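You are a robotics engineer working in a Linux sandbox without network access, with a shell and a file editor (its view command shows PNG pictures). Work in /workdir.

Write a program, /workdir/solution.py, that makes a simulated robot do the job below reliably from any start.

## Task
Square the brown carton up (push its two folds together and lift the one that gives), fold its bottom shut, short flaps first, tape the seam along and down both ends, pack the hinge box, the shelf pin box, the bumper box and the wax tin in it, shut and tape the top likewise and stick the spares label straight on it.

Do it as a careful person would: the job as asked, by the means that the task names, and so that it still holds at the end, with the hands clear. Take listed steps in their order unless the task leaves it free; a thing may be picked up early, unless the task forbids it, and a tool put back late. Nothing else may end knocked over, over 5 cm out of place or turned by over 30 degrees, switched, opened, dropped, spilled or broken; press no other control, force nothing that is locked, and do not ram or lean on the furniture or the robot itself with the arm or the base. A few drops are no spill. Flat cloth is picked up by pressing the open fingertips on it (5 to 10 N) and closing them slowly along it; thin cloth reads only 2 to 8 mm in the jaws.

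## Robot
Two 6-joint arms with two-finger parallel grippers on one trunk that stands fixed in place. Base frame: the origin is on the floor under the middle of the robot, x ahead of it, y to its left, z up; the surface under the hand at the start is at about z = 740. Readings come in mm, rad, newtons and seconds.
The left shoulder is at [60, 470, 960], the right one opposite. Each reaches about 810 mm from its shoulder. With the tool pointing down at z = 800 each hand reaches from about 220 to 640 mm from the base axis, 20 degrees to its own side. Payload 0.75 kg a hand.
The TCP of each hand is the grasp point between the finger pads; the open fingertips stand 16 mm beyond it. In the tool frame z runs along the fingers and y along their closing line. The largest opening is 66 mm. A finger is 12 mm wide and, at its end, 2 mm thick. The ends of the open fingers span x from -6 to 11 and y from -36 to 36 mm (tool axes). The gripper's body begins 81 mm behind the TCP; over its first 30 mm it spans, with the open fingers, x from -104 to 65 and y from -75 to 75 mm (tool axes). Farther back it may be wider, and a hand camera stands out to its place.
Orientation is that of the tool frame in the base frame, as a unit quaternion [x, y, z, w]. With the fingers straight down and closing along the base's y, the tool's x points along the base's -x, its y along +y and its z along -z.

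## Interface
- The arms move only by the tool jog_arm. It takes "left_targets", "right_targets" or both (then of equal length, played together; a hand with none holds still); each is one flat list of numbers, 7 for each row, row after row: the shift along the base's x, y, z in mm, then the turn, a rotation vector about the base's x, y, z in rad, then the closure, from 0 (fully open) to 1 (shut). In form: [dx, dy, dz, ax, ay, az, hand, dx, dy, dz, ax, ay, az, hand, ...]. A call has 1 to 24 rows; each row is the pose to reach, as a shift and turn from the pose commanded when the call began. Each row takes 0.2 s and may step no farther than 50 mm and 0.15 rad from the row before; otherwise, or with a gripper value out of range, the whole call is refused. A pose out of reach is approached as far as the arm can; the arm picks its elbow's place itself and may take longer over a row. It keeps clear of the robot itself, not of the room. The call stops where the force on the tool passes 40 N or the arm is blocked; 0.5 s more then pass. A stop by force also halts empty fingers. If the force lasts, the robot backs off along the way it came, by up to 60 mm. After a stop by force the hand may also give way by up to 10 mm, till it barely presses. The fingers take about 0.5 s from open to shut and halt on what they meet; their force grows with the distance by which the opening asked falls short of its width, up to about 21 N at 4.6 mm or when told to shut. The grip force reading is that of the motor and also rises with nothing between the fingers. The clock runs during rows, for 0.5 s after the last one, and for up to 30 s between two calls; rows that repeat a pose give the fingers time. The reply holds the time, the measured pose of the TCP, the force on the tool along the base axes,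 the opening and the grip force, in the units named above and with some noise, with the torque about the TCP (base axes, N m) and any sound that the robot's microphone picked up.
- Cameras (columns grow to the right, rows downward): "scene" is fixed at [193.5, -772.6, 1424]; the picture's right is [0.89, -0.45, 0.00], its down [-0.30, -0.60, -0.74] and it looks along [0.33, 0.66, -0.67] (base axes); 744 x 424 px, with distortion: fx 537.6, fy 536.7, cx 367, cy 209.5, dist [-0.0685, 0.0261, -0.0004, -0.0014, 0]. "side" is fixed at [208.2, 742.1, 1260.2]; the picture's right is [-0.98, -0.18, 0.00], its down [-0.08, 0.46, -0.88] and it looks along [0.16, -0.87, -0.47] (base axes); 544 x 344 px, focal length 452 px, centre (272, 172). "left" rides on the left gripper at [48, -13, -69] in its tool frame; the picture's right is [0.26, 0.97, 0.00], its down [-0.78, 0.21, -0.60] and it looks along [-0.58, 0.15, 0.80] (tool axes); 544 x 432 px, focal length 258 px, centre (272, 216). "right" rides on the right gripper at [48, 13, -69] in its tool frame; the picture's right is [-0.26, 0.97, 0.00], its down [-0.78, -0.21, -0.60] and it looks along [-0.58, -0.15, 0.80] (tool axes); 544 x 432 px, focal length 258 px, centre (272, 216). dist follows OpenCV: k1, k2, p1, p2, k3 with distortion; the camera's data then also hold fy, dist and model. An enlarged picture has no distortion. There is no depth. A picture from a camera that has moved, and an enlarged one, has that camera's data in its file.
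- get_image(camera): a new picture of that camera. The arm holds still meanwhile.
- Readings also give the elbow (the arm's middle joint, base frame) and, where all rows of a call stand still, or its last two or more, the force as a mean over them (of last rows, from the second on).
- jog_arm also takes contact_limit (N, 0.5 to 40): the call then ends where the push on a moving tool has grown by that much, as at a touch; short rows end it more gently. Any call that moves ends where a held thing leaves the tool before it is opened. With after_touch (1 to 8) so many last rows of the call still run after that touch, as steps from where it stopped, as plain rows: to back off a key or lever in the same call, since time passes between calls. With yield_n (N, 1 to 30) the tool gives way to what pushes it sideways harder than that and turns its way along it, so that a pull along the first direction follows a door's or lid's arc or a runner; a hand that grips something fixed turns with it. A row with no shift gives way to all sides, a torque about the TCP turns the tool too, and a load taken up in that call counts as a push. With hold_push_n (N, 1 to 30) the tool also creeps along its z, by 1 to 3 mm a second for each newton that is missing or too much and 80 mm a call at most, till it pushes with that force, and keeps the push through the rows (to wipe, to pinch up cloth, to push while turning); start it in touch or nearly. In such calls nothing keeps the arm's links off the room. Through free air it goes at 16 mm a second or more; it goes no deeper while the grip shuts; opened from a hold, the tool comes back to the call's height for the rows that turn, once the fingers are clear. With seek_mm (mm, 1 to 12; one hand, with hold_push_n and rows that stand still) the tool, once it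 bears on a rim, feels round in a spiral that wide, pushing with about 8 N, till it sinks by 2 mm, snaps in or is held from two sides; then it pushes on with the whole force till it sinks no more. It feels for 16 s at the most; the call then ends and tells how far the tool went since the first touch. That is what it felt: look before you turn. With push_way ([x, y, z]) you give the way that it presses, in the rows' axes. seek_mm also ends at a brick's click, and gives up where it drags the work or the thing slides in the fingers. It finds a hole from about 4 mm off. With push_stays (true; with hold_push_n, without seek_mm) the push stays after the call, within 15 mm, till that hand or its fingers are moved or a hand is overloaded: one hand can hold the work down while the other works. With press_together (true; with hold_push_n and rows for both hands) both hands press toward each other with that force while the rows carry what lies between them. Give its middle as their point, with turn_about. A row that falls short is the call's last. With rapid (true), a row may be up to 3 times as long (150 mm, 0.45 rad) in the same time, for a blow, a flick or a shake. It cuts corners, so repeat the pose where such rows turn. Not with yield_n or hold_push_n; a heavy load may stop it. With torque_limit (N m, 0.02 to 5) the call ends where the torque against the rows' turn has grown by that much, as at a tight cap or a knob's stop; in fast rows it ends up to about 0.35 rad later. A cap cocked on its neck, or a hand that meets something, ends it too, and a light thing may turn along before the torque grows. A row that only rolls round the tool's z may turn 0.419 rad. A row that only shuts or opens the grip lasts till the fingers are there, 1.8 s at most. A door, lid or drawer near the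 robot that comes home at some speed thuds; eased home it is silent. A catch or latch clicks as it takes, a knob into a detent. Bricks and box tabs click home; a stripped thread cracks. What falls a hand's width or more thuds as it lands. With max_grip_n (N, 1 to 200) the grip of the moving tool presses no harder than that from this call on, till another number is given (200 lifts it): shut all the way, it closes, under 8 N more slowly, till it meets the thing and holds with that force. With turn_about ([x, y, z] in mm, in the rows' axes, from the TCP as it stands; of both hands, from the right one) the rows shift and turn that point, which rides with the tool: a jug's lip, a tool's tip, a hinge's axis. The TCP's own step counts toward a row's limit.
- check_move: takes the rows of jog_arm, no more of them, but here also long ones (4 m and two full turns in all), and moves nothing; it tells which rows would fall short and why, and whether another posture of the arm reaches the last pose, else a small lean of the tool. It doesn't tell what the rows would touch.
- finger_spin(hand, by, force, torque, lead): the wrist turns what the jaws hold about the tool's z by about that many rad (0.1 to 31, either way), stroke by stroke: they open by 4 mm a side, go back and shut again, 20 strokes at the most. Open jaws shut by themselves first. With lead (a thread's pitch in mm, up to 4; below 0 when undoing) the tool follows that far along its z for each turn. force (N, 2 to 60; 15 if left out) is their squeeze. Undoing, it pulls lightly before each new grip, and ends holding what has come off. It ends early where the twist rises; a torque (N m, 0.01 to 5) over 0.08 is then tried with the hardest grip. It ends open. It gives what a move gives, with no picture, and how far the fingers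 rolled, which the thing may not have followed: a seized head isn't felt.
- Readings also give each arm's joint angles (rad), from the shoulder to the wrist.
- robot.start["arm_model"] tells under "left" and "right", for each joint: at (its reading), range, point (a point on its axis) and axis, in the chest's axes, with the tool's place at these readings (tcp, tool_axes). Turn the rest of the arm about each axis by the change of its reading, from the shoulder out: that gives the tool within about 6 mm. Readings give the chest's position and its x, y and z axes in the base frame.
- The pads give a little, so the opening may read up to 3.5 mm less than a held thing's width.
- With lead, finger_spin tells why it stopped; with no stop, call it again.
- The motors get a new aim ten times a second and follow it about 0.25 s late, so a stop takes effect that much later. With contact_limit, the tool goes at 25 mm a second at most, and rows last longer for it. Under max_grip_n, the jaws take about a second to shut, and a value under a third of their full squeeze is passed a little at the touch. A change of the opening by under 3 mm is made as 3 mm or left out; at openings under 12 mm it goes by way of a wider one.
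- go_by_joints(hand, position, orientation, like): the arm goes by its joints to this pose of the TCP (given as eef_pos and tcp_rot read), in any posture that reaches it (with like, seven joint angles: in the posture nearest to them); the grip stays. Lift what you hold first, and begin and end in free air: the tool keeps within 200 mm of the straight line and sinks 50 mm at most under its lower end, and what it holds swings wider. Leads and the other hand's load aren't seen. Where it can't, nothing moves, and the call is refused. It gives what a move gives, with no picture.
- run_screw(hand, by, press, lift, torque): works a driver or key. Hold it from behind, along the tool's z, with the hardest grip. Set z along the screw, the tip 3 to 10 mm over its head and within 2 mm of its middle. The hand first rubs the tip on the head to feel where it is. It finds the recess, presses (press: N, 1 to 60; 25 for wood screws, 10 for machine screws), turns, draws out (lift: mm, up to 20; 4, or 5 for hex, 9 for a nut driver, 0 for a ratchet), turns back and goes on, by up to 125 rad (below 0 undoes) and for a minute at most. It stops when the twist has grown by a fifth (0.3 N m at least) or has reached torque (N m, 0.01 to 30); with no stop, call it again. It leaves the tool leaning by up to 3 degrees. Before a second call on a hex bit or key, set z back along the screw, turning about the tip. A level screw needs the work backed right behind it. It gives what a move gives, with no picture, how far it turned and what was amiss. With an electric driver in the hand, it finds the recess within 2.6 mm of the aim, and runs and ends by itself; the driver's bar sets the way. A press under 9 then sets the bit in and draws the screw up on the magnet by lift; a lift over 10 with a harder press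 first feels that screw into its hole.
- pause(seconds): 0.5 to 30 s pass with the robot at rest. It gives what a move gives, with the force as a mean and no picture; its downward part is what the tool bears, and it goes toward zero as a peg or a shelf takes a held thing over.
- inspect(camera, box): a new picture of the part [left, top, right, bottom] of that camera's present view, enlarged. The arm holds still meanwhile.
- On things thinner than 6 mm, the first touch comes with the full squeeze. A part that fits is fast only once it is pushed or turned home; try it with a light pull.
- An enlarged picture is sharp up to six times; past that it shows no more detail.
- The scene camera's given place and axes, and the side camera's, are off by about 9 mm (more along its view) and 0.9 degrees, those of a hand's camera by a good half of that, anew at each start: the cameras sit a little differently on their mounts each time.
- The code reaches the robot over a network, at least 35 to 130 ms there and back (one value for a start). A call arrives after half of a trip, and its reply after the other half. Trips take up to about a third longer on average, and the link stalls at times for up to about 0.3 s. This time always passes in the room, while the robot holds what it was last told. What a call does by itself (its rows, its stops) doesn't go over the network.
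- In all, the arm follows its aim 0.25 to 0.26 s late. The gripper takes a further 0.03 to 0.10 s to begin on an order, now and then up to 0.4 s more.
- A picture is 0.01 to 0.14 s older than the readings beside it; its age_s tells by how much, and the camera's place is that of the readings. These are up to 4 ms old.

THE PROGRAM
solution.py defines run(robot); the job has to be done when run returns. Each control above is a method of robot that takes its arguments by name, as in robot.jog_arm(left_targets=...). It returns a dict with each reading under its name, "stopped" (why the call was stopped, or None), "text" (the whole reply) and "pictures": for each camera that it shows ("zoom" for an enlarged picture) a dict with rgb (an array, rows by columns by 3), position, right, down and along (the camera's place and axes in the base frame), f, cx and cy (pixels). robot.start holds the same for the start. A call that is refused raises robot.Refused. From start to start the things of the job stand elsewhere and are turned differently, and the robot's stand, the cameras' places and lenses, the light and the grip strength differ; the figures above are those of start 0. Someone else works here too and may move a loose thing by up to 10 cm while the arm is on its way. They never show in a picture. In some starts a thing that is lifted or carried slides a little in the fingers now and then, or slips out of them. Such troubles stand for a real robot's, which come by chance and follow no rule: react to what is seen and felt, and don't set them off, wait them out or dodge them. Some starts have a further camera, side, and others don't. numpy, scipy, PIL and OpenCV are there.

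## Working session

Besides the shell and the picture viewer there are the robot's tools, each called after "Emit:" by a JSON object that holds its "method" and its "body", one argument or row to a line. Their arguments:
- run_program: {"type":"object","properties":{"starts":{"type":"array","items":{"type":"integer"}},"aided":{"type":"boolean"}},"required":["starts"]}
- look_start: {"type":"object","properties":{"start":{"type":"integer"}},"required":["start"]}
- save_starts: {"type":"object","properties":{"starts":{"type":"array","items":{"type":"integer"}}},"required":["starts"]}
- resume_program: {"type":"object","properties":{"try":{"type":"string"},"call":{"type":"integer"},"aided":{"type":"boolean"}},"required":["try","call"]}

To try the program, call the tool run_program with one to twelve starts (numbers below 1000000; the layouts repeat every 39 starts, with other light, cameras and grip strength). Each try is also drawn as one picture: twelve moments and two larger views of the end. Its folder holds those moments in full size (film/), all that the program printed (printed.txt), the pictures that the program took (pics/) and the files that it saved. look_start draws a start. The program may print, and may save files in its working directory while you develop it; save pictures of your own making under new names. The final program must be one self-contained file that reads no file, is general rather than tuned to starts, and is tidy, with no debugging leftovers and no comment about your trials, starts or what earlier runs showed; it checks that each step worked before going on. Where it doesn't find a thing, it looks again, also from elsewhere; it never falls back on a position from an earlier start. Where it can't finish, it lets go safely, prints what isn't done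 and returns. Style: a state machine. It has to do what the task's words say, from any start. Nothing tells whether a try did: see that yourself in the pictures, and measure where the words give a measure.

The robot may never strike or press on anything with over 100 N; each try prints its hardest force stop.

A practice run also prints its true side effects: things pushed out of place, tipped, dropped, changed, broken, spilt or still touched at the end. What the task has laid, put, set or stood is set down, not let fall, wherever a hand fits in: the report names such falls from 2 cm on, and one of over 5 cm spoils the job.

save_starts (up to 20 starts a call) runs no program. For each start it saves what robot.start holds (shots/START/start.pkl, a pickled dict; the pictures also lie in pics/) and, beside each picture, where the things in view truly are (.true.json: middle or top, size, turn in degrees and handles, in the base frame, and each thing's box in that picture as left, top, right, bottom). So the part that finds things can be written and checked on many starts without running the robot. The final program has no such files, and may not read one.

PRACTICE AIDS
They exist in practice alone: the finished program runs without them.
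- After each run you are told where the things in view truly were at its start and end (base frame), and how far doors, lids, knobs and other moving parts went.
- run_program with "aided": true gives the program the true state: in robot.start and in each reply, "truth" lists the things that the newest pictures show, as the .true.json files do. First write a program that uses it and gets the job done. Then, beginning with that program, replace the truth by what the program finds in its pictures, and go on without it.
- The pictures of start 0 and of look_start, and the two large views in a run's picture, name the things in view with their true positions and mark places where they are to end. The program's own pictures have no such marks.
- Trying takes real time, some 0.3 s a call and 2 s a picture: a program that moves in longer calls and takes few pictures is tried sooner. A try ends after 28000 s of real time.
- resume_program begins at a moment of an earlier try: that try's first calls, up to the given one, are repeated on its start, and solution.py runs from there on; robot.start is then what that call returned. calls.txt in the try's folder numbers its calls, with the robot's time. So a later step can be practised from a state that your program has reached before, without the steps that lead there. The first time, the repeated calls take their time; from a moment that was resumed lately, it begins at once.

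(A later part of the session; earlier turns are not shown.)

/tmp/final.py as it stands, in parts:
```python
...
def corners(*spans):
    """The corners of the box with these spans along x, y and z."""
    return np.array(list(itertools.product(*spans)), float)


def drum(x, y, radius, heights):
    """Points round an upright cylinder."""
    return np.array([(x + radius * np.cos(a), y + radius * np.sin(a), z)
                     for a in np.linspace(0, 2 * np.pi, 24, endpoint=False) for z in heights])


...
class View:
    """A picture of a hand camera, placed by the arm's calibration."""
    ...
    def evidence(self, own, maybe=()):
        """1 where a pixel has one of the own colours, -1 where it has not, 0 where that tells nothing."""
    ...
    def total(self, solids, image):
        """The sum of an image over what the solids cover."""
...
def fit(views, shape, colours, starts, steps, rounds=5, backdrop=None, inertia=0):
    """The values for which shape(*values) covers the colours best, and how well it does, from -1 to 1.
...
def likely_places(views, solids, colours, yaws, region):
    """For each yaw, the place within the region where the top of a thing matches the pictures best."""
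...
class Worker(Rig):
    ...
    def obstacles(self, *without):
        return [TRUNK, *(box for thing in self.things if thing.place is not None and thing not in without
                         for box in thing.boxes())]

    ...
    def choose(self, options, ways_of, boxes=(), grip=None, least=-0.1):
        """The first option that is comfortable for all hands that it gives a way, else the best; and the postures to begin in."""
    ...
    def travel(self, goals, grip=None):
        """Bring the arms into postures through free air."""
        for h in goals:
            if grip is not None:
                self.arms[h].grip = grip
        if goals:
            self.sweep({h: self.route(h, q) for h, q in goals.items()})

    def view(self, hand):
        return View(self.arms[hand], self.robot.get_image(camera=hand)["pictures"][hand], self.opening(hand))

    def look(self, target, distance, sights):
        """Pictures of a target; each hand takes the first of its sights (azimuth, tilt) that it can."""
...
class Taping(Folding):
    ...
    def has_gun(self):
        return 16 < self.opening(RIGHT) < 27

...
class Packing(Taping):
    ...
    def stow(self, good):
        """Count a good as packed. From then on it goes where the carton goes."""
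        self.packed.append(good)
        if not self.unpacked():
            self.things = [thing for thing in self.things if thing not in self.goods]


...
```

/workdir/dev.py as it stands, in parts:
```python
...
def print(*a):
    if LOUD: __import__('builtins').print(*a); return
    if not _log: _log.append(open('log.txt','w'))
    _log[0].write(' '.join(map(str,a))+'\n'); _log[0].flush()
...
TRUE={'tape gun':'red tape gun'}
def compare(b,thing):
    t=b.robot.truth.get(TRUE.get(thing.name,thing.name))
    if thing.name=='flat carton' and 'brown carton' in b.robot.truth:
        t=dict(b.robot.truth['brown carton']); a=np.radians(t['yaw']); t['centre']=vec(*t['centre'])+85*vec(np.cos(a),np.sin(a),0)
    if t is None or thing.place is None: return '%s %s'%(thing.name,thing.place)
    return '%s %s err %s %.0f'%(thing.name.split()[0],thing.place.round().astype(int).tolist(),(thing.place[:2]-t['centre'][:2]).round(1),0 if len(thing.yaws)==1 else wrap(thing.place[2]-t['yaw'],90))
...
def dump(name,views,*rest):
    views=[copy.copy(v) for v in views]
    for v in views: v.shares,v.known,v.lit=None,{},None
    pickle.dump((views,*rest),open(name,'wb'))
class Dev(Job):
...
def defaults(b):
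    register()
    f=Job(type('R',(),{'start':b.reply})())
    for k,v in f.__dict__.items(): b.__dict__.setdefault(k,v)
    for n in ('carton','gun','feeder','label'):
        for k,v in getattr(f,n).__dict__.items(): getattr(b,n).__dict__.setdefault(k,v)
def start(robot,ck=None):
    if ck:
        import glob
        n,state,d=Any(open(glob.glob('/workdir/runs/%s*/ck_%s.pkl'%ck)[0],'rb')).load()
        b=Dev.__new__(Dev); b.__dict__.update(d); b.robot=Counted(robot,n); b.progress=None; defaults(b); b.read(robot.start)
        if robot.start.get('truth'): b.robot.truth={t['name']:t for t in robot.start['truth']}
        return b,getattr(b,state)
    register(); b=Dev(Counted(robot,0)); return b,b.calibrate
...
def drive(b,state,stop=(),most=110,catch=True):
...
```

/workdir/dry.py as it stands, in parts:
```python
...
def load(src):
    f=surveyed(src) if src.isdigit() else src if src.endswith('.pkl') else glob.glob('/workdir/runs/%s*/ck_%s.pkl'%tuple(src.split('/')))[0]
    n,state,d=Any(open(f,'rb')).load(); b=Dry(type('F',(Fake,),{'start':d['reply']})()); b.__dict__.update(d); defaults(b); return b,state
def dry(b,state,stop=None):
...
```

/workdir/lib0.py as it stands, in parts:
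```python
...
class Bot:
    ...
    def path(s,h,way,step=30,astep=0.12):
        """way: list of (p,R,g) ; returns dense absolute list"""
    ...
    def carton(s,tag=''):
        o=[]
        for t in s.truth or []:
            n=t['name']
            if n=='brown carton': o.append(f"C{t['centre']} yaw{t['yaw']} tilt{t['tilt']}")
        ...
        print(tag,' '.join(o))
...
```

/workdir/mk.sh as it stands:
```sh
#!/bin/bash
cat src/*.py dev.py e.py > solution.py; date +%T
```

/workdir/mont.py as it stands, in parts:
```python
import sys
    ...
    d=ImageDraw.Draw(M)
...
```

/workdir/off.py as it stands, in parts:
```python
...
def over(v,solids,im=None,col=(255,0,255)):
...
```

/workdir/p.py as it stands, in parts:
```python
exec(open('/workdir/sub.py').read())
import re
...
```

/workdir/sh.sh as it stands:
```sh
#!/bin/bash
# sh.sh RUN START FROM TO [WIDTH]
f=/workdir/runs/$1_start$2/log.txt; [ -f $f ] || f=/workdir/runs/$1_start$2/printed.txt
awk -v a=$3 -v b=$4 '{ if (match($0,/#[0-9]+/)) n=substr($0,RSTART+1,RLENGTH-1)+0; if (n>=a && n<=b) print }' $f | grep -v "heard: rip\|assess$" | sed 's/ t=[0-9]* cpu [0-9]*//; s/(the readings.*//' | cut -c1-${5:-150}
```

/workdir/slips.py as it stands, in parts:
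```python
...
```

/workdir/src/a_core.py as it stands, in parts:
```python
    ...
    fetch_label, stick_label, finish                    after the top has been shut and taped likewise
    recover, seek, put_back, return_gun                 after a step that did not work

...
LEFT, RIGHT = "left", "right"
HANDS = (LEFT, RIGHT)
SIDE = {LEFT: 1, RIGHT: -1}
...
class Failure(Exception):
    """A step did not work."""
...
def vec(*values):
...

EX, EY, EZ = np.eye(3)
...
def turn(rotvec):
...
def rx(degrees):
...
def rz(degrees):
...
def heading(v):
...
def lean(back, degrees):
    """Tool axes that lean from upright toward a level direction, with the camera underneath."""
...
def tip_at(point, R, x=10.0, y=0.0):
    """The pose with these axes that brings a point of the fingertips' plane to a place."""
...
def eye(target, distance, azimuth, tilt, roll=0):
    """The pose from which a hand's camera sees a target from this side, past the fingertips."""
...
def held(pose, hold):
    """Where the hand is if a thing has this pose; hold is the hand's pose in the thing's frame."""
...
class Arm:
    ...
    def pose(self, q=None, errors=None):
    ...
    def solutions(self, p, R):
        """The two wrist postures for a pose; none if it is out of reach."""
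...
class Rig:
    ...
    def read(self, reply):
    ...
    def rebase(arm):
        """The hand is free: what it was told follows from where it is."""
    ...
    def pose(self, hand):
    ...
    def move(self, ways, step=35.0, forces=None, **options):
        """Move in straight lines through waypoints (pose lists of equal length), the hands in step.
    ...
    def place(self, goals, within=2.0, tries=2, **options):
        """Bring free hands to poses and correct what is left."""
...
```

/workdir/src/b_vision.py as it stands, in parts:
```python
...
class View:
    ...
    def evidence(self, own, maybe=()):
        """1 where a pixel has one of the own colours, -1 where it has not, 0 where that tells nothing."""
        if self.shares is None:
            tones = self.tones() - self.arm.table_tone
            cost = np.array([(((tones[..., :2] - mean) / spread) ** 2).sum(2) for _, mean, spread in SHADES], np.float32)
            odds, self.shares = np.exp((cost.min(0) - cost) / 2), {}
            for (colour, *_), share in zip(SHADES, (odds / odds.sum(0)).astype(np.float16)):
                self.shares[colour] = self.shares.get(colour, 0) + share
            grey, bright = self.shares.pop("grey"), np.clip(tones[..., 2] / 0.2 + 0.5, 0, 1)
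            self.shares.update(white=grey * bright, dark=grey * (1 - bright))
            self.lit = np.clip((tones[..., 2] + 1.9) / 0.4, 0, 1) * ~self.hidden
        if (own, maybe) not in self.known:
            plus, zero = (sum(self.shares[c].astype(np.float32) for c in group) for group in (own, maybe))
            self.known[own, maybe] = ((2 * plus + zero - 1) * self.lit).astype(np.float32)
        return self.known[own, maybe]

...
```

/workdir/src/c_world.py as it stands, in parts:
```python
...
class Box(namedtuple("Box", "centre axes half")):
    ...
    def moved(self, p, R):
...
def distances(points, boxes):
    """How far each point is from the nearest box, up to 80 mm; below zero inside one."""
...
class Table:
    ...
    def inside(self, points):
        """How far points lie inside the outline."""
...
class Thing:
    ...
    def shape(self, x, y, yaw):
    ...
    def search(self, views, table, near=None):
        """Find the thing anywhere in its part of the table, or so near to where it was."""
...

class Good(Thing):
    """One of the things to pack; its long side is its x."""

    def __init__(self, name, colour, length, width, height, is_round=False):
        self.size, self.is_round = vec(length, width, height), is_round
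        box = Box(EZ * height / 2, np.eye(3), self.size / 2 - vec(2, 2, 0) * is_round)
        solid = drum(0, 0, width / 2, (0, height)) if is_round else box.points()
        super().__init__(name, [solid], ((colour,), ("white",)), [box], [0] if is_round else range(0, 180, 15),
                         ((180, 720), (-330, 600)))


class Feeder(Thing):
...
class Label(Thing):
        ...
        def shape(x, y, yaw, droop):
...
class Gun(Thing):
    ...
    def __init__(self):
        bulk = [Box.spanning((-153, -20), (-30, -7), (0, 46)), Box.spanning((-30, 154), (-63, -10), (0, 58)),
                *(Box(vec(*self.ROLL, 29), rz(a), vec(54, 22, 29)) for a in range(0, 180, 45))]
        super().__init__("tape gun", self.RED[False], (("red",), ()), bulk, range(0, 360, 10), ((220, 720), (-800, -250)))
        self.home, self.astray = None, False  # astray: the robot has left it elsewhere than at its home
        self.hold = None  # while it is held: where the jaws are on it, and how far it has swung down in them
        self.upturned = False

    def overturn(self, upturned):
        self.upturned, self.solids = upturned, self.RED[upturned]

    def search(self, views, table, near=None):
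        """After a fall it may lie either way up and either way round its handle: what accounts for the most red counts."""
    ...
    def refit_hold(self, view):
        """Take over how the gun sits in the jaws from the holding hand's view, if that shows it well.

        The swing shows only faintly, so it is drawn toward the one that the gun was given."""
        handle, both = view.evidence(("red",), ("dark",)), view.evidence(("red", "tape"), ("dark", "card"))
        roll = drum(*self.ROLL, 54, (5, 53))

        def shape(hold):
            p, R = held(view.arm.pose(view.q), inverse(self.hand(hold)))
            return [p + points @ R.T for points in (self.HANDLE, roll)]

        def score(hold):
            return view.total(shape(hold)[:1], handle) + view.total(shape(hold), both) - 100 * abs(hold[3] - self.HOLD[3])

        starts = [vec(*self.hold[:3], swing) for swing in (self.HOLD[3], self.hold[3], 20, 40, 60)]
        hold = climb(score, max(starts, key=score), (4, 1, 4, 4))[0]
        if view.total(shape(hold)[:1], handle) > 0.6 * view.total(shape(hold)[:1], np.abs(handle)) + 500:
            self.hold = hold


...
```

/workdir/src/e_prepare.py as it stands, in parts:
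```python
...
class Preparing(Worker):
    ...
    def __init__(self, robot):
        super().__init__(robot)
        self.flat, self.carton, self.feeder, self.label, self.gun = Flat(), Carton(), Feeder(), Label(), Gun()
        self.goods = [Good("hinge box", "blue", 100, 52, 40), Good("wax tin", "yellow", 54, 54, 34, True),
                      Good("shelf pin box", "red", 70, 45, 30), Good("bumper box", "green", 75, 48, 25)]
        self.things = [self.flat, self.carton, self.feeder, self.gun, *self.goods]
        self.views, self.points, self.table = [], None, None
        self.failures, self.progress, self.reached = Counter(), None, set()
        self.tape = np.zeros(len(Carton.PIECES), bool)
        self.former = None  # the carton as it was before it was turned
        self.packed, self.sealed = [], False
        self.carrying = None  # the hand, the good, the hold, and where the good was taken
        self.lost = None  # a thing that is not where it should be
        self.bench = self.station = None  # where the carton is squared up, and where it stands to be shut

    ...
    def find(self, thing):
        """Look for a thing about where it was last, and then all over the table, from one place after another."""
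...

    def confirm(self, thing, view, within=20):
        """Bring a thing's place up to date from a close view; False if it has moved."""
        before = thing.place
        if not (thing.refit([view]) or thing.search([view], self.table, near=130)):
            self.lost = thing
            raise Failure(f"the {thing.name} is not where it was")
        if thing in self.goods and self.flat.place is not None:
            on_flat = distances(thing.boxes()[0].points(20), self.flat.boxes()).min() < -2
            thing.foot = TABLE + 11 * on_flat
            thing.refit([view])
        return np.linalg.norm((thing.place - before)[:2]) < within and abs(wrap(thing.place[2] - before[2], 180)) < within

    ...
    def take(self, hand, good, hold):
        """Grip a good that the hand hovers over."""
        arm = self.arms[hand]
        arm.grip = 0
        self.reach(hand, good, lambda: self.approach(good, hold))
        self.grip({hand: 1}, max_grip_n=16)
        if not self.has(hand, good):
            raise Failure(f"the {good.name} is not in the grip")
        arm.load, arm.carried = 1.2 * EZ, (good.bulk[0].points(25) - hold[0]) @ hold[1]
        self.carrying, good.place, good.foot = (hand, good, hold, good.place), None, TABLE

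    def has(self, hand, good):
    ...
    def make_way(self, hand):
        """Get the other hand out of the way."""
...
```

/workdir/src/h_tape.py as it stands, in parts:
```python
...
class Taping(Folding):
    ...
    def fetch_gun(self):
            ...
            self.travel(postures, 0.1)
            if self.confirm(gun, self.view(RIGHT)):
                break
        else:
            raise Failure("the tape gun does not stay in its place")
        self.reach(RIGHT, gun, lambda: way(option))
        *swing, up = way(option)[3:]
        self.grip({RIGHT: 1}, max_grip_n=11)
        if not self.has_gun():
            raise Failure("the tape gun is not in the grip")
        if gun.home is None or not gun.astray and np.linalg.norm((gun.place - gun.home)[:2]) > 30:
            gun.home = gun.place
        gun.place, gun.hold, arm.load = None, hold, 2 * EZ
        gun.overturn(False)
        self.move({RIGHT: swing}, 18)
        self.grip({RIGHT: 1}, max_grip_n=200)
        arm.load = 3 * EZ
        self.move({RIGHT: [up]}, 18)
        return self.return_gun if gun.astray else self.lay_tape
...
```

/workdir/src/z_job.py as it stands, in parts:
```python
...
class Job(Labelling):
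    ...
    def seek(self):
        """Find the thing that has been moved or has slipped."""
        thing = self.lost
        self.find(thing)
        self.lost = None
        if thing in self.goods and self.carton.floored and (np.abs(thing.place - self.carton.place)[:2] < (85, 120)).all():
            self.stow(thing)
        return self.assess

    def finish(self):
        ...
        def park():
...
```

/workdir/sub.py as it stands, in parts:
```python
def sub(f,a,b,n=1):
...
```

View /workdir/runs/124_start221/pics/507_left.png

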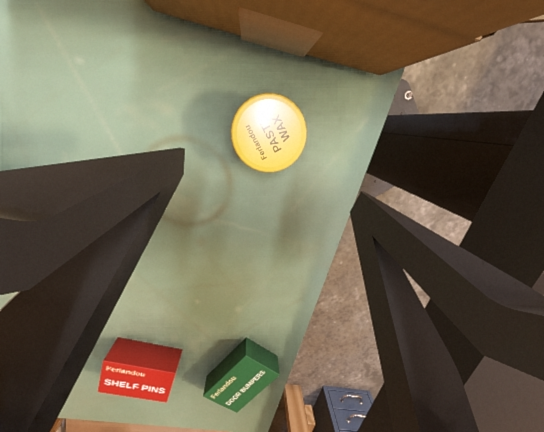

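```bash
cd /workdir; cat runs/124_start205/printed.txt; echo; cat runs/124_start200/printed.txt; echo; python3 slips.py 100 | tail -45; cat sub.py; ls runs/125_start205/ck* runs/125_start200/ck* | tr '\n' ' '
```

```text
lay_tape: stopped in row 6 (right hand): the held thing left the tool; the commanded pose is now the measured one
fetch_gun: the hands find no way to do this step
fetch_gun: the hands find no way to do this step
fetch_gun: the hands find no way to do this step
fetch_gun: the hands find no way to do this step
fetch_gun: the hands find no way to do this step
fetch_gun: the tape gun does not stay in its place
fetch_gun: the tape gun is not in the grip
fetch_gun: the tape gun has been moved
fetch_gun: the tape gun is not where it was
fetch_gun: the tape gun is not in the grip
Not done: shutting and taping the bottom, packing the hinge box, packing the wax tin, packing the shelf pin box, packing the bumper box, shutting and taping the top, sticking the label on

clear: the wax tin has been moved
fetch_gun: stopped in row 7 (right hand): the held thing left the tool; the commanded pose is now the measured one
relay: stopped in row 9 (left hand): the held thing left the tool; the commanded pose is now the measured one
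relay: the wax tin is not in the grip
relay: the wax tin is not in the grip
relay: the wax tin is not in the grip
relay: the wax tin is not in the grip
relay: the wax tin is not in the grip
Not done: packing the wax tin, packing the shelf pin box, packing the bumper box, shutting and taping the top, sticking the label on

116_start40 clear +12 row 5 | wax t[407,32,757] y-56 t0 -> wax t[405,30,757] y-61 t0 |  True wax [410, 29, 0] err [ 4.9
116_start40 lay_tape +5 row 8 |  -> ~red t[351,-497,1028] y91 t91 |  True tape [345, -432, 79] err [
116_start42 return_gun +4 row 4 |  -> ~red t[508,-619,943] y2 t48 |  True tape [372, -672, 318] err 
116_start42 relay +12 row 6 | 90 hinge[368,215,760] y0 t0 -> 90 hinge[366,215,760] y0 t0 |  True hinge [367, 214, 180] err 
116_start69 relay +14 row 6 | wax t[533,138,757] y113 t0 -> wax t[529,127,757] y116 t0 |  True wax [538, 128, 0] err [8.6
117_start108 relay +12 row 11 | wax t[532,139,757] y113 t0 -> wax t[401,96,769] y120 t41 |  True wax [409, 95, 0] err [ 7.6
117_start108 relay +13 row 5 | wax t[404,96,769] y117 t40 -> wax t[399,97,769] y116 t39 |  True wax [407, 96, 0] err [ 8.4
117_start108 fetch_gun +14 row 11 | red t[507,-625,769] y24 t0 -> red t[532,-681,769] y34 t0 |  True tape [538, -680, 35] err [
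117_start108 fetch_gun +9 row 10 | red t[531,-679,769] y33 t0 -> red t[547,-681,769] y41 t0 | 
117_start46 pack +12 row 5 | 90 hinge[312,50,760] y0 t0 -> 90 hinge[310,46,760] y1 t0 |  True hinge [310, 46, 2] err [0.
117_start55 clear +11 row 9 | 2 shelf[287,36,755] y76 t0 -> 2 shelf[337,79,755] y81 t0 |  True shelf [343, 82, 81] err [5
117_start55 clear +11 row 5 | 2 shelf[338,79,755] y81 t0 -> 2 shelf[337,78,755] y80 t0 |  True shelf [342, 81, 80] err [4
119_start65 lay_tape +26 row 9 | red t[379,-258,1107] y93 t90 -> ~red t[379,-258,1107] y93 t90 |  False tape [362, -573, 161] err
119_start71 fetch_gun +14 row 5 | red t[438,-519,769] y-20 t0 -> red t[442,-521,769] y-22 t0 |  True tape [439, -521, 338] err 
123_start97 relay +12 row 5 | 91 hinge[549,247,760] y-122 t0 -> 91 hinge[546,244,760] y-123 t0 |  True hinge [550, 242, 57] err [
125_start205 return_gun +5 row 14 |  -> red t[495,-612,769] y8 t0 |  True tape [491, -615, 8] err [-
125_start210 pack +14 row 5 | 94 hinge[294,51,760] y0 t0 -> 94 hinge[292,50,760] y1 t0 |  True hinge [289, 50, 2] err [-3
def sub(f,a,b,n=1):
    f=f if '.' in f else __import__('glob').glob('/workdir/src/%s*.py'%f)[0]
    s=open(f).read(); assert s.count(a)>=1,(f,a); assert n!=1 or s.count(a)==1,('many',f,a); open(f,'w').write(s.replace(a,b))
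runs/125_start200/ck_113.pkl runs/125_start200/ck_118.pkl runs/125_start200/ck_132.pkl runs/125_start200/ck_137.pkl runs/125_start200/ck_152.pkl runs/125_start200/ck_155.pkl runs/125_start200/ck_162.pkl runs/125_start200/ck_165.pkl runs/125_start200/ck_176.pkl runs/125_start200/ck_178.pkl runs/125_start200/ck_191.pkl runs/125_start200/ck_215.pkl runs/125_start200/ck_225.pkl runs/125_start200/ck_229.pkl runs/125_start200/ck_234.pkl runs/125_start200/ck_237.pkl runs/125_start200/ck_242.pkl runs/125_start200/ck_245.pkl runs/125_start200/ck_251.pkl runs/125_start200/ck_254.pkl runs/125_start200/ck_257.pkl runs/125_start200/ck_259.pkl runs/125_start200/ck_272.pkl runs/125_start200/ck_294.pkl runs/125_start200/ck_304.pkl runs/125_start200/ck_308.pkl runs/125_start200/ck_322.pkl runs/125_start200/ck_325.pkl runs/125_start200/ck_338.pkl runs/125_start200/ck_341.pkl runs/125_start200/ck_348.pkl runs/125_start200/ck_351.pkl runs/125_start200/ck_368.pkl runs/125_start200/ck_391.pkl runs/125_start200/ck_394.pkl runs/125_start200/ck_412.pkl runs/125_start200/ck_435.pkl runs/125_start200/ck_438.pkl runs/125_start200/ck_456.pkl runs/125_start200/ck_47.pkl runs/125_start200/ck_480.pkl runs/125_start200/ck_483.pkl runs/125_start200/ck_502.pkl runs/125_start200/ck_523.pkl runs/125_start200/ck_526.pkl runs/125_start200/ck_533.pkl runs/125_start200/ck_536.pkl runs/125_start200/ck_548.pkl runs/125_start200/ck_550.pkl runs/125_start200/ck_563.pkl runs/125_start200/ck_588.pkl runs/125_start200/ck_598.pkl runs/125_start200/ck_602.pkl runs/125_start200/ck_607.pkl runs/125_start200/ck_610.pkl runs/125_start200/ck_615.pkl runs/125_start200/ck_618.pkl runs/125_start200/ck_628.pkl runs/125_start200/ck_633.pkl runs/125_start200/ck_636.pkl runs/125_start200/ck_638.pkl runs/125_start200/ck_651.pkl runs/125_start200/ck_66.pkl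 runs/125_start200/ck_698.pkl runs/125_start200/ck_709.pkl runs/125_start200/ck_713.pkl runs/125_start200/ck_716.pkl runs/125_start200/ck_718.pkl runs/125_start200/ck_732.pkl runs/125_start200/ck_750.pkl runs/125_start200/ck_760.pkl runs/125_start200/ck_764.pkl runs/125_start200/ck_767.pkl runs/125_start200/ck_772.pkl runs/125_start200/ck_775.pkl runs/125_start200/ck_787.pkl runs/125_start200/ck_807.pkl runs/125_start200/ck_85.pkl runs/125_start200/ck_98.pkl runs/125_start205/ck_111.pkl runs/125_start205/ck_114.pkl runs/125_start205/ck_128.pkl runs/125_start205/ck_131.pkl runs/125_start205/ck_145.pkl runs/125_start205/ck_148.pkl runs/125_start205/ck_159.pkl runs/125_start205/ck_163.pkl runs/125_start205/ck_170.pkl runs/125_start205/ck_173.pkl runs/125_start205/ck_184.pkl runs/125_start205/ck_186.pkl runs/125_start205/ck_200.pkl runs/125_start205/ck_228.pkl runs/125_start205/ck_233.pkl runs/125_start205/ck_242.pkl runs/125_start205/ck_244.pkl runs/125_start205/ck_258.pkl runs/125_start205/ck_266.pkl runs/125_start205/ck_270.pkl runs/125_start205/ck_276.pkl runs/125_start205/ck_279.pkl runs/125_start205/ck_284.pkl runs/125_start205/ck_287.pkl runs/125_start205/ck_290.pkl runs/125_start205/ck_292.pkl runs/125_start205/ck_305.pkl runs/125_start205/ck_328.pkl runs/125_start205/ck_339.pkl runs/125_start205/ck_343.pkl runs/125_start205/ck_357.pkl runs/125_start205/ck_362.pkl runs/125_start205/ck_373.pkl runs/125_start205/ck_376.pkl runs/125_start205/ck_382.pkl runs/125_start205/ck_385.pkl runs/125_start205/ck_403.pkl runs/125_start205/ck_425.pkl runs/125_start205/ck_428.pkl runs/125_start205/ck_451.pkl runs/125_start205/ck_454.pkl runs/125_start205/ck_47.pkl runs/125_start205/ck_474.pkl runs/125_start205/ck_498.pkl runs/125_start205/ck_501.pkl runs/125_start205/ck_519.pkl runs/125_start205/ck_52.pkl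 runs/125_start205/ck_540.pkl runs/125_start205/ck_543.pkl runs/125_start205/ck_55.pkl runs/125_start205/ck_550.pkl runs/125_start205/ck_553.pkl runs/125_start205/ck_565.pkl runs/125_start205/ck_567.pkl runs/125_start205/ck_581.pkl runs/125_start205/ck_610.pkl runs/125_start205/ck_621.pkl runs/125_start205/ck_625.pkl runs/125_start205/ck_630.pkl runs/125_start205/ck_633.pkl runs/125_start205/ck_638.pkl runs/125_start205/ck_641.pkl runs/125_start205/ck_650.pkl runs/125_start205/ck_655.pkl runs/125_start205/ck_658.pkl runs/125_start205/ck_660.pkl runs/125_start205/ck_673.pkl runs/125_start205/ck_697.pkl runs/125_start205/ck_708.pkl runs/125_start205/ck_712.pkl runs/125_start205/ck_725.pkl runs/125_start205/ck_744.pkl runs/125_start205/ck_75.pkl runs/125_start205/ck_92.pkl 
```

```bash
cd /workdir; python3 - <<'E'
exec(open('/workdir/sub.py').read())
sub('b_','''            self.known[own, maybe] = ((2 * plus + zero - 1) * self.lit).astype(np.float32)
''','''            glare = (self.rgb >= (250, 225, 0)).all(2) & ("white" in maybe)  # it hides a colour as white print does
            self.known[own, maybe] = (np.maximum(2 * plus + zero - 1, glare - 1.0) * self.lit).astype(np.float32)
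''')
E
cat > t_glare.py <<'E'
import sys,json; sys.argv=['x']
exec(open('/workdir/dry.py').read().split("def dry(")[0])
from PIL import Image
import glob
f=sorted(glob.glob('/workdir/runs/125_start221/ck_*.pkl'),key=lambda f:int(f.split('_')[-1][:-4]))[5]
b,st=load(f)
def fileview(b,path,hand,opening=66):
    J=json.load(open(path[:-3]+'json')); arm=b.arms[hand]
    pic={k:np.array(J[k]) if isinstance(J[k],list) else J[k] for k in J}; pic['rgb']=np.array(Image.open(path).convert('RGB'))
    s=SIDE[hand]; M=np.column_stack([[.26*s,.97,0],[-.78,.21*s,-.6],[-.58,.15*s,.8]]); M=Rotation.from_matrix(M).as_matrix()
    R=Rotation.from_matrix(np.column_stack([pic[k] for k in('right','down','along')])).as_matrix()@M.T; p=pic['position']-R@vec(48,-13*s,-69)
    e=arm.errors; arm.errors=np.zeros(18); S=arm.solutions(p,R); arm.errors=e
    arm.q=max(S,key=lambda q:q[4]); return View(arm,pic,opening)
if __name__=='solution' and 0 or 1:
  v=fileview(b,'/workdir/runs/124_start221/pics/507_left.png',LEFT)
  tin=b.goods[1]; 
  print(tin.colours)
  st=likely_places([v],tin.solids,tin.colours,tin.yaws,lambda p:b.table.inside(p)>0)
  print(st,fit([v],tin.shape,tin.colours,st,(5,5,0)))
  e=v.evidence(*tin.colours); cv2.imwrite('v/a.png',np.hstack([v.rgb[...,::-1],np.dstack([(e*127+127).astype(np.uint8)]*3)]))
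E
python3 t_glare.py; cat runs/124_start221/pics/507_left.json | head -c 600
```

```text
(('yellow',), ('white',))
[(np.float64(368.0), np.float64(32.0), 0)] (array([366.4,  31.1,   0. ]), np.float64(0.6099553533894025))
{"position": [393.2, 34.9, 973.3], "right": [-0.9288, -0.3238, 0.1802], "down": [-0.2561, 0.9124, 0.3195], "along": [-0.2679, 0.2505, -0.9303], "f": 257.8, "cx": 272.0, "cy": 216.0, "age_s": 0.052}
```

```bash
cd /workdir; ls runs/124_start200/pics/*.png | tail -24 | tr '\n' ' '; echo; grep -n "held thing\|left the" runs/124_start200/calls.txt | head; tail -5 runs/124_start200/calls.txt | cut -c1-200; python3 mont.py v/a.png 3 1 $(ls runs/124_start200/pics/*.png | tail -6)
```

```text
runs/124_start200/pics/501_right.png runs/124_start200/pics/505_left.png runs/124_start200/pics/509_left.png runs/124_start200/pics/522_left.png runs/124_start200/pics/524_left.png runs/124_start200/pics/525_right.png runs/124_start200/pics/528_left.png runs/124_start200/pics/532_left.png runs/124_start200/pics/544_left.png runs/124_start200/pics/545_right.png runs/124_start200/pics/548_left.png runs/124_start200/pics/552_left.png runs/124_start200/pics/564_left.png runs/124_start200/pics/565_right.png runs/124_start200/pics/568_left.png runs/124_start200/pics/572_left.png runs/124_start200/pics/583_left.png runs/124_start200/pics/584_right.png runs/124_start200/pics/587_left.png runs/124_start200/pics/591_left.png runs/124_start200/pics/602_left.png runs/124_start200/pics/603_right.png runs/124_start200/pics/606_left.png runs/124_start200/pics/610_left.png 
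564 1088.9 s jog_arm
565 1090.1 s jog_arm
566 1091.1 s jog_arm
567 1093.3 s jog_arm
568 1096.5 s jog_arm
```

View /workdir/v/a.png

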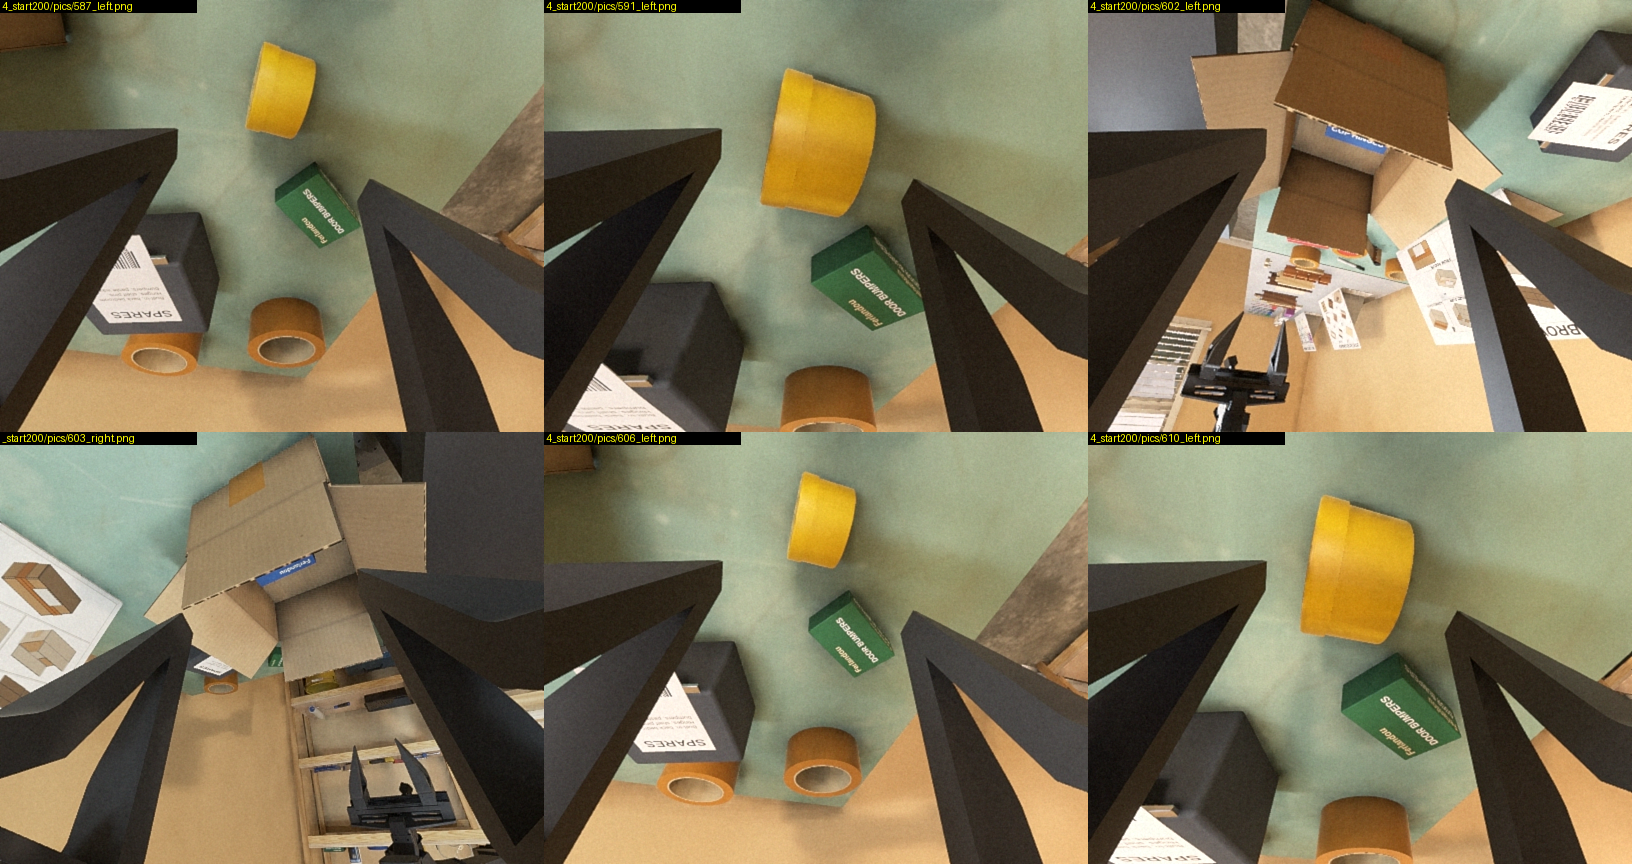

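```bash
cd /workdir; python3 - <<'E'
exec(open('/workdir/sub.py').read())
sub('c_','''class Good(Thing):
    """One of the things to pack; its long side is its x."""
''','''class Fallen(Thing):
    """A good or the gun as it may come to rest after a fall: turned by R, and placed by the spot under its middle."""

    def __init__(self, thing, R):
        (solids, colours), middle = thing.whole, R @ thing.middle
        low = min((points @ R.T)[:, 2].min() for points in [*solids, *(box.points() for box in thing.bulk)])
        p = -vec(*middle[:2], low)
        super().__init__(thing.name, [p + points @ R.T for points in solids], colours, [box.moved(p, R) for box in thing.bulk],
                         range(0, 360, 15), thing.area.T)
        self.tipped, self.half, self.height = abs(R[2, 2]) < 0.5, thing.middle[2], middle[2] - low

    @classmethod
    def seen(cls, thing, views):
        """The way of resting, near the thing's known place, that accounts for the most of its colours in these views."""
        best, (x, y, _) = (0, None), held(thing.pose(), (thing.middle, np.eye(3)))[0]
        for R in (np.eye(3), rx(180), *(rx(90) @ rz(-90 - side) for side in thing.narrow_sides)):
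            rest, shifts = cls(thing, R), np.linspace(-1, 1, 7) * thing.bulk[0].half[0] * 1.5
            rest.place = fit(views, rest.shape, rest.colours, corners(x + shifts, y + shifts, rest.yaws), (8, 8, 8))[0]
            cover = sum(view.total(rest.shape(*rest.place), view.evidence(*rest.colours)) for view in views)
            best = max(best, (cover * (0.95 if rest.tipped else 1), rest), key=lambda item: item[0])
            print('   rest', np.round(R[2],1), rest.place, round(cover))  #DBG
        return best[1]


class Good(Thing):
    """One of the things to pack; its long side is its x."""
''')
sub('c_','''                         ((180, 720), (-330, 600)))
''','''                         ((180, 720), (-330, 600)))
        self.whole, self.middle, self.narrow_sides = (self.solids, self.colours), box.centre, (90,) if is_round else (90, 0)
''')
sub('c_','''        self.upturned = False

''','''        self.upturned = False
        self.whole = [self.HANDLE, drum(*self.ROLL, 54, (5, 53))], (("red", "tape"), ("dark",))
        self.middle, self.narrow_sides = vec(*self.ROLL, 29), (111, 40, -90)

''')
sub('c_','''        roll = drum(*self.ROLL, 54, (5, 53))

''','''
''')
sub('c_','''for points in (self.HANDLE, roll)]''','''for points in self.whole[0]]''')
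sub('e_','''        self.lost = None  # a thing that is not where it should be
''','''        self.lost = self.rest = None  # a thing that is not where it should be, and how it stands if it has tipped over
''')
sub('e_','''    def confirm(self, thing, view, within=20):''','''    def see_rest(self, thing):
        """Look at a thing from two sides: how it stands, if that is on a narrow side."""
        target = thing.pose()[0] + 20 * EZ
        hand = LEFT if target[1] > -100 else RIGHT
        azimuth, views = heading(self.arms[hand].shoulder - target), []
        self.make_way(hand)
        for turns in ((60, 40, 20), (-60, -40, -20)):
            with suppress(Failure):
                views += self.look(target, 300, {hand: [(azimuth + a, tilt) for a in turns for tilt in (40, 28)]})
        rest = Fallen.seen(thing, views)
        return rest if rest and rest.tipped else None

    def topple(self):
        """Push a thing over that stands on a narrow side. The fingertips follow the arc about its far edge."""
        rest, boxes = self.rest, self.obstacles(self.lost)
        foot, axes = rest.pose()

        def swung(side, angle, points):
            edge = foot + side * rest.half * axes[:, 1]
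            return edge + (points - edge) @ turn(-side * np.radians(angle) * axes[:, 0]).T

        def room(side):
            fallen = swung(side, 90, np.vstack([box.points(20) for box in rest.boxes()]))
            return min(distances(fallen, boxes).min(), self.table.inside(fallen).min() + 20, 5)

        def way(option):
            side, azimuth, tilt, hand = option
            back = -side * axes[:, 1]
            touch = foot + (rest.half + 4) * back + (rest.height + 0.7 * min(rest.height, 54)) * EZ
            points = [touch + 18 * back + 90 * EZ, touch + 18 * back, *(swung(side, a, touch) for a in (0, 15, 30, 45, 55))]
            return {hand: [tip_at(p, lean(rz(azimuth) @ back, tilt), 3.5) for p in (*points, points[-1] + 60 * EZ)]}

        sides = sorted((-1, 1) if self.failures["topple"] % 2 else (1, -1), key=room, reverse=True)
        options = itertools.product([side for side in sides if room(side) > min(room(sides[0]), 0) - 15],
                                    (0, 35, -35, 70, -70), (28, 15, 40), HANDS)
        option, postures = self.choose(options, way, boxes, 1)
        side, *_, hand = option
        _, start, *arc, up = way(option)[hand]
        self.make_way(hand)
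        self.travel(postures, 1)
        self.place({hand: start}, step=20)
        self.move({hand: arc}, 6)
        self.move({hand: [up]})
        self.lost.place = vec(*swung(side, 90, foot + rest.height * EZ)[:2], rest.place[2])
        return self.seek

    def confirm(self, thing, view, within=20):''')
sub('e_','''        if not self.has(hand, good):
            raise Failure(f"the {good.name} is not in the grip")''','''        if not self.has(hand, good):
            self.lost = good
            raise Failure(f"the {good.name} is not in the grip")''')
sub('h_','''        if not self.has_gun():
            raise Failure("the tape gun is not in the grip")''','''        if not self.has_gun():
            self.lost = gun
            raise Failure("the tape gun is not in the grip")''')
sub('z_','''        """Find the thing that has been moved or has slipped."""
        thing = self.lost
        self.find(thing)
        self.lost = None
        if thing in self.goods and self.carton.floored and (np.abs(thing.place - self.carton.place)[:2] < (85, 120)).all():
            self.stow(thing)
        return self.assess
''','''        """Find the thing that has been moved or has slipped, and see whether it has tipped over."""
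        thing = self.lost
        self.find(thing)
        if thing in self.goods and self.carton.floored and (np.abs(thing.place - self.carton.place)[:2] < (85, 120)).all():
            self.stow(thing)
        elif thing in (self.gun, *self.goods) and (rest := self.see_rest(thing)):
            self.failures["topple"] += self.rest is not None
            self.gun.astray |= thing is self.gun
            if self.failures["topple"] < 4:
                self.rest = rest
                return self.topple
        self.lost = self.rest = None
        return self.assess
''')
sub('a_','''    recover, seek, put_back, return_gun                 after''','''    recover, seek, topple, put_back, return_gun         after''')
E
grep -n "" runs/124_start200/calls.txt | awk '{print $1,$2,$4}' | sed -n '395,470p' | tr '\n' ';'; echo; ./sh.sh 125 200 1 400 | grep "==" | tail -32 | tr '\n' ' '; python3 - <<'E'
import json,glob
for f in sorted(glob.glob('/workdir/runs/124_start200/pics/*.json'))[-44:-20]: print(f[-14:],json.load(open(f))['position'])
E
```

```text
395:395 769.5 jog_arm;396:396 774.8 jog_arm;397:397 776.0 jog_arm;398:398 777.2 jog_arm;399:399 780.4 jog_arm;400:400 780.5 get_image;401:401 780.6 get_image;402:402 783.5 jog_arm;403:403 784.7 jog_arm;404:404 785.7 jog_arm;405:405 786.7 jog_arm;406:406 790.1 jog_arm;407:407 800.7 pause;408:408 803.7 jog_arm;409:409 806.0 jog_arm;410:410 806.0 get_image;411:411 806.1 get_image;412:412 811.4 jog_arm;413:413 815.0 jog_arm;414:414 815.2 get_image;415:415 816.8 jog_arm;416:416 817.8 jog_arm;417:417 818.8 jog_arm;418:418 818.9 get_image;419:419 820.2 jog_arm;420:420 821.1 jog_arm;421:421 823.2 jog_arm;422:422 824.9 jog_arm;423:423 827.9 jog_arm;424:424 829.2 jog_arm;425:425 830.2 jog_arm;426:426 831.4 jog_arm;427:427 832.5 jog_arm;428:428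 833.5 jog_arm;429:429 835.5 jog_arm;430:430 835.6 get_image;431:431 841.4 jog_arm;432:432 846.1 jog_arm;433:433 846.2 get_image;434:434 847.8 jog_arm;435:435 848.8 jog_arm;436:436 848.9 get_image;437:437 850.1 jog_arm;438:438 851.1 jog_arm;439:439 853.2 jog_arm;440:440 854.8 jog_arm;441:441 859.2 jog_arm;442:442 860.3 jog_arm;443:443 869.3 jog_arm;444:444 870.3 jog_arm;445:445 871.7 jog_arm;446:446 872.7 jog_arm;447:447 873.7 jog_arm;448:448 876.3 jog_arm;449:449 878.9 jog_arm;450:450 879.0 get_image;451:451 882.5 jog_arm;452:452 882.6 get_image;453:453 882.7 get_image;454:454 892.0 jog_arm;455:455 895.3 jog_arm;456:456 895.4 get_image;457:457 897.0 jog_arm;458:458 898.0 jog_arm;459:459 899.0 jog_arm;460:460 899.1 get_image;461:461 900.3 jog_arm;462:462 901.3 jog_arm;463:463 902.3 jog_arm;464:464 904.5 jog_arm;465:465 906.1 jog_arm;466:466 909.3 jog_arm;467:467 910.3 jog_arm;468:468 911.9 pause;469:469 912.9 jog_arm;470:470 915.0 jog_arm;
== #47 survey == #47 lay_out == #47 clear == #66 clear == #85 clear == #85 drag == #98 crack == #118 square == #137 stand == #155 fold_short == #165 fold_long == #176 check_seam == #178 fetch_gun == #191 lay_tape == #215 return_gun == #229 spin == #237 spin == #245 shift == #254 hold_seam == #257 check_seam == #259 fetch_gun == #272 lay_tape == #294 return_gun == #308 roll == #325 stand == #341 flare == #351 pack == #351 relay == #368 pack == #394 pack == #394 relay 380_right.json [274.4, -539.1, 1113.0]
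388_right.json [264.5, -340.5, 1163.2]
399_right.json [265.0, -427.5, 1237.6]
401_right.json [547.1, -616.1, 1049.3]
406_right.json [470.4, -627.3, 988.0]
/411_left.json [271.5, 132.3, 1182.7]
412_right.json [269.6, -424.5, 1177.7]
/429_left.json [397.8, 126.0, 1134.3]
430_right.json [399.9, -429.5, 1133.2]
/446_left.json [282.6, 123.5, 1096.1]
447_right.json [282.6, -428.3, 1097.0]
/457_left.json [282.7, 117.6, 1094.1]
458_right.json [283.2, -435.9, 1095.0]
/461_left.json [398.5, 231.0, 968.4]
/465_left.json [400.6, 232.1, 879.6]
/477_left.json [335.8, 69.1, 965.2]
481_right.json [206.0, 53.7, 954.7]
484_right.json [229.6, 54.9, 868.2]
498_right.json [304.3, -231.5, 1064.6]
/500_left.json [278.0, 117.3, 1095.9]
501_right.json [280.2, -435.8, 1095.9]
/505_left.json [367.7, 129.2, 964.1]
/509_left.json [365.1, 126.2, 875.4]
/522_left.json [255.2, 141.0, 1069.7]
```

```bash
cd /workdir; cat > e.py <<'E'
def run(robot):
    b,s=start(robot,('125_start200',394)); b.robot.n=448
    for a in b.arms.values(): b.rebase(a); a.grip=0
    b.park(*HANDS)
    sr=b.see_rest
    def see_rest(t):
        look=b.look; V=[]; b.look=lambda *a,**k:(V.extend(look(*a,**k)) or V[-1:])
        r=sr(t); del b.look; dump('rest_%d.pkl'%b.robot.n,V,t); T=b.robot.truth.get(TRUE.get(t.name,t.name)); print('  true',T['centre'],T['yaw'],T['tilt'],'->',r and r.place); return r
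    b.see_rest=see_rest
    b.travel({LEFT:vec(*b.SURVEY[LEFT][0])},0); v=b.view(LEFT)
    for g in b.goods[2:]: g.search([v],b.table); print(compare(b,g))
    b.lost=b.goods[1]; b.lost.place=vec(400,120,0); b.watch='wax tin'; Dev.SPLIT={'topple':3}
    drive(b,b.seek,most=8,stop=('fold_short',))
E
./mk.sh
```

```text
22:45:24
```

Emit:
{"method": "resume_program", "body": {
  "try": "124_start200",
  "call": 448,
  "aided": true
}}

```text
start 200: the program ran to its end; ended at 948 s after 39 calls; force stops 0; side effects: none; picture: runs/128_start200/film.png
truly, at the start (base frame, mm): brown carton middle [437.0, -189.0, 742.0], turned -88.0 degrees; hinge box middle [329.0, -8.0, 760.0], turned -10.0 degrees; brown carton inside top [392.0, -191.0, 828.0], turned -88.0 degrees; shelf pin box middle [312.0, 135.0, 755.0], turned 136.0 degrees; bumper box middle [504.0, 182.0, 752.0], turned -126.0 degrees; wax tin middle [436.0, -2.0, 757.0], turned -110.0 degrees; spares label middle [589.0, 20.0, 815.0], turned -72.0 degrees; brown carton back bottom flap middle [350.0, -362.0, 752.0], turned to 0.0 degrees (shut 90.0, open 0.0); brown carton front bottom flap middle [343.0, -192.0, 742.0], turned to 0.0 degrees (shut 90.0, open 0.0); brown carton back wall middle [443.0, -359.0, 752.0], turned to 178.0 degrees (shut 90.0, open 0.0); brown carton left bottom flap middle [346.0, -157.0, 749.0], turned to 0.0 degrees (shut 90.0, open 0.0); brown carton left wall middle [435.0, -154.0, 749.0], turned to 2.0 degrees (shut 90.0, open 0.0); brown carton right bottom flap middle [355.0, -397.0, 745.0], turned to -0.0 degrees (shut 90.0, open 0.0); brown carton right wall middle [445.0, -394.0, 745.0], turned to 2.0 degrees (shut 90.0, open 0.0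); brown carton back top flap middle [537.0, -355.0, 752.0], turned to 0.0 degrees (shut 90.0, open 0.0); brown carton front top flap middle [531.0, -185.0, 742.0], turned to 0.0 degrees (shut 90.0, open 0.0)
truly, at the end (base frame, mm): brown carton middle [256.0, -160.0, 792.0], turned 94.0 degrees; hinge box middle [359.0, -157.0, 764.0], turned 4.0 degrees; brown carton inside top [343.0, -155.0, 748.0], turned 94.0 degrees; shelf pin box middle [312.0, 135.0, 755.0], turned 136.0 degrees; bumper box middle [504.0, 182.0, 752.0], turned -126.0 degrees; wax tin middle [410.0, 140.0, 757.0], turned -111.0 degrees; spares label middle [589.0, 20.0, 815.0], turned -72.0 degrees; brown carton left top flap middle [351.0, -279.0, 882.0], turned to 0.0 degrees (shut 90.0, open 0.0); brown carton left wall middle [351.0, -279.0, 792.0], turned to 92.1 degrees (shut 90.0, open 0.0); red tape gun middle [468.0, -591.0, 769.0], turned 9.0 degrees; brown carton back top flap middle [462.0, -153.0, 872.0], turned to -47.7 degrees (shut 90.0, open 0.0); brown carton front top flap middle [225.0, -162.0, 872.0], turned to -47.3 degrees (shut 90.0, open 0.0); brown carton left bottom flap middle [350.0, -236.0, 746.0], turned to 90.0 degrees (shut 90.0, open 0.0)
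truly, parts that move: brown carton back bottom flap turns from 90 (shut) to 0 (open) degrees: 0 at the start, -2.1 to 90.4 on the way, 90.2 at the end; brown carton front bottom flap turns from 90 (shut) to 0 (open) degrees: 0 at the start, 0 to 90.4 on the way, 90.2 at the end; brown carton back wall turns from 90 (shut) to 0 (open) degrees: 178 at the start, 45 to 178 on the way, 87.9 at the end; brown carton left bottom flap turns from 90 (shut) to 0 (open) degrees: 0 at the start, 0 to 152.6 on the way, 90 at the end; brown carton left wall turns from 90 (shut) to 0 (open) degrees: 2 at the start, 2 to 135 on the way, 92.1 at the end; brown carton right bottom flap turns from 90 (shut) to 0 (open) degrees: -0 at the start, -0 to 152.7 on the way, 90 at the end; brown carton right wall turns from 90 (shut) to 0 (open) degrees: 2 at the start, 2 to 135 on the way, 92.1 at the end; brown carton back top flap turns from 90 (shut) to 0 (open) degrees: 0 at the start, -81.7 to 0.8 on the way, -47.7 at the end
```

```bash
cd /workdir; cat runs/128_start200/log.txt | cut -c1-220; cat runs/128_start200/printed.txt | tail -5; grep topple runs/128_start200/trace.txt | cut -c1-200
```

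```text
shelf [316, 134, 136] err [ 4.  -1.5] 0
bumper [510, 180, 52] err [ 5.6 -1.7] -2
== #451 t=882 cpu 1 seek
seek: 'Good' object has no attribute 'middle'
== #457 t=892 cpu 1 recover
== #460 t=898 cpu 2 seek
seek: 'Good' object has no attribute 'middle'
== #466 t=908 cpu 2 recover
== #469 t=915 cpu 2 seek
seek: 'Good' object has no attribute 'middle'
== #475 t=925 cpu 2 recover
== #478 t=931 cpu 2 seek
seek: 'Good' object has no attribute 'middle'
== #484 t=941 cpu 3 recover
```

```bash
cd /workdir; python3 - <<'E'
exec(open('/workdir/sub.py').read())
sub('dev.py','''        for k,v in getattr(f,n).__dict__.items(): getattr(b,n).__dict__.setdefault(k,v)
''','''        for k,v in getattr(f,n).__dict__.items(): getattr(b,n).__dict__.setdefault(k,v)
    for g,h in zip(b.goods,f.goods):
        for k,v in h.__dict__.items(): g.__dict__.setdefault(k,v)
''')
E
sed -n '468,478p' runs/124_start200/calls.txt; sed -i 's/b.robot.n=448/b.robot.n=471/' e.py; ./mk.sh
```

```text
468 911.9 s pause
469 912.9 s jog_arm
470 915.0 s jog_arm
471 918.5 s jog_arm
472 921.5 s jog_arm
473 921.6 s get_image
474 925.2 s jog_arm
475 925.3 s get_image
476 925.4 s get_image
477 934.9 s jog_arm
478 937.9 s jog_arm
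23:02:23
```

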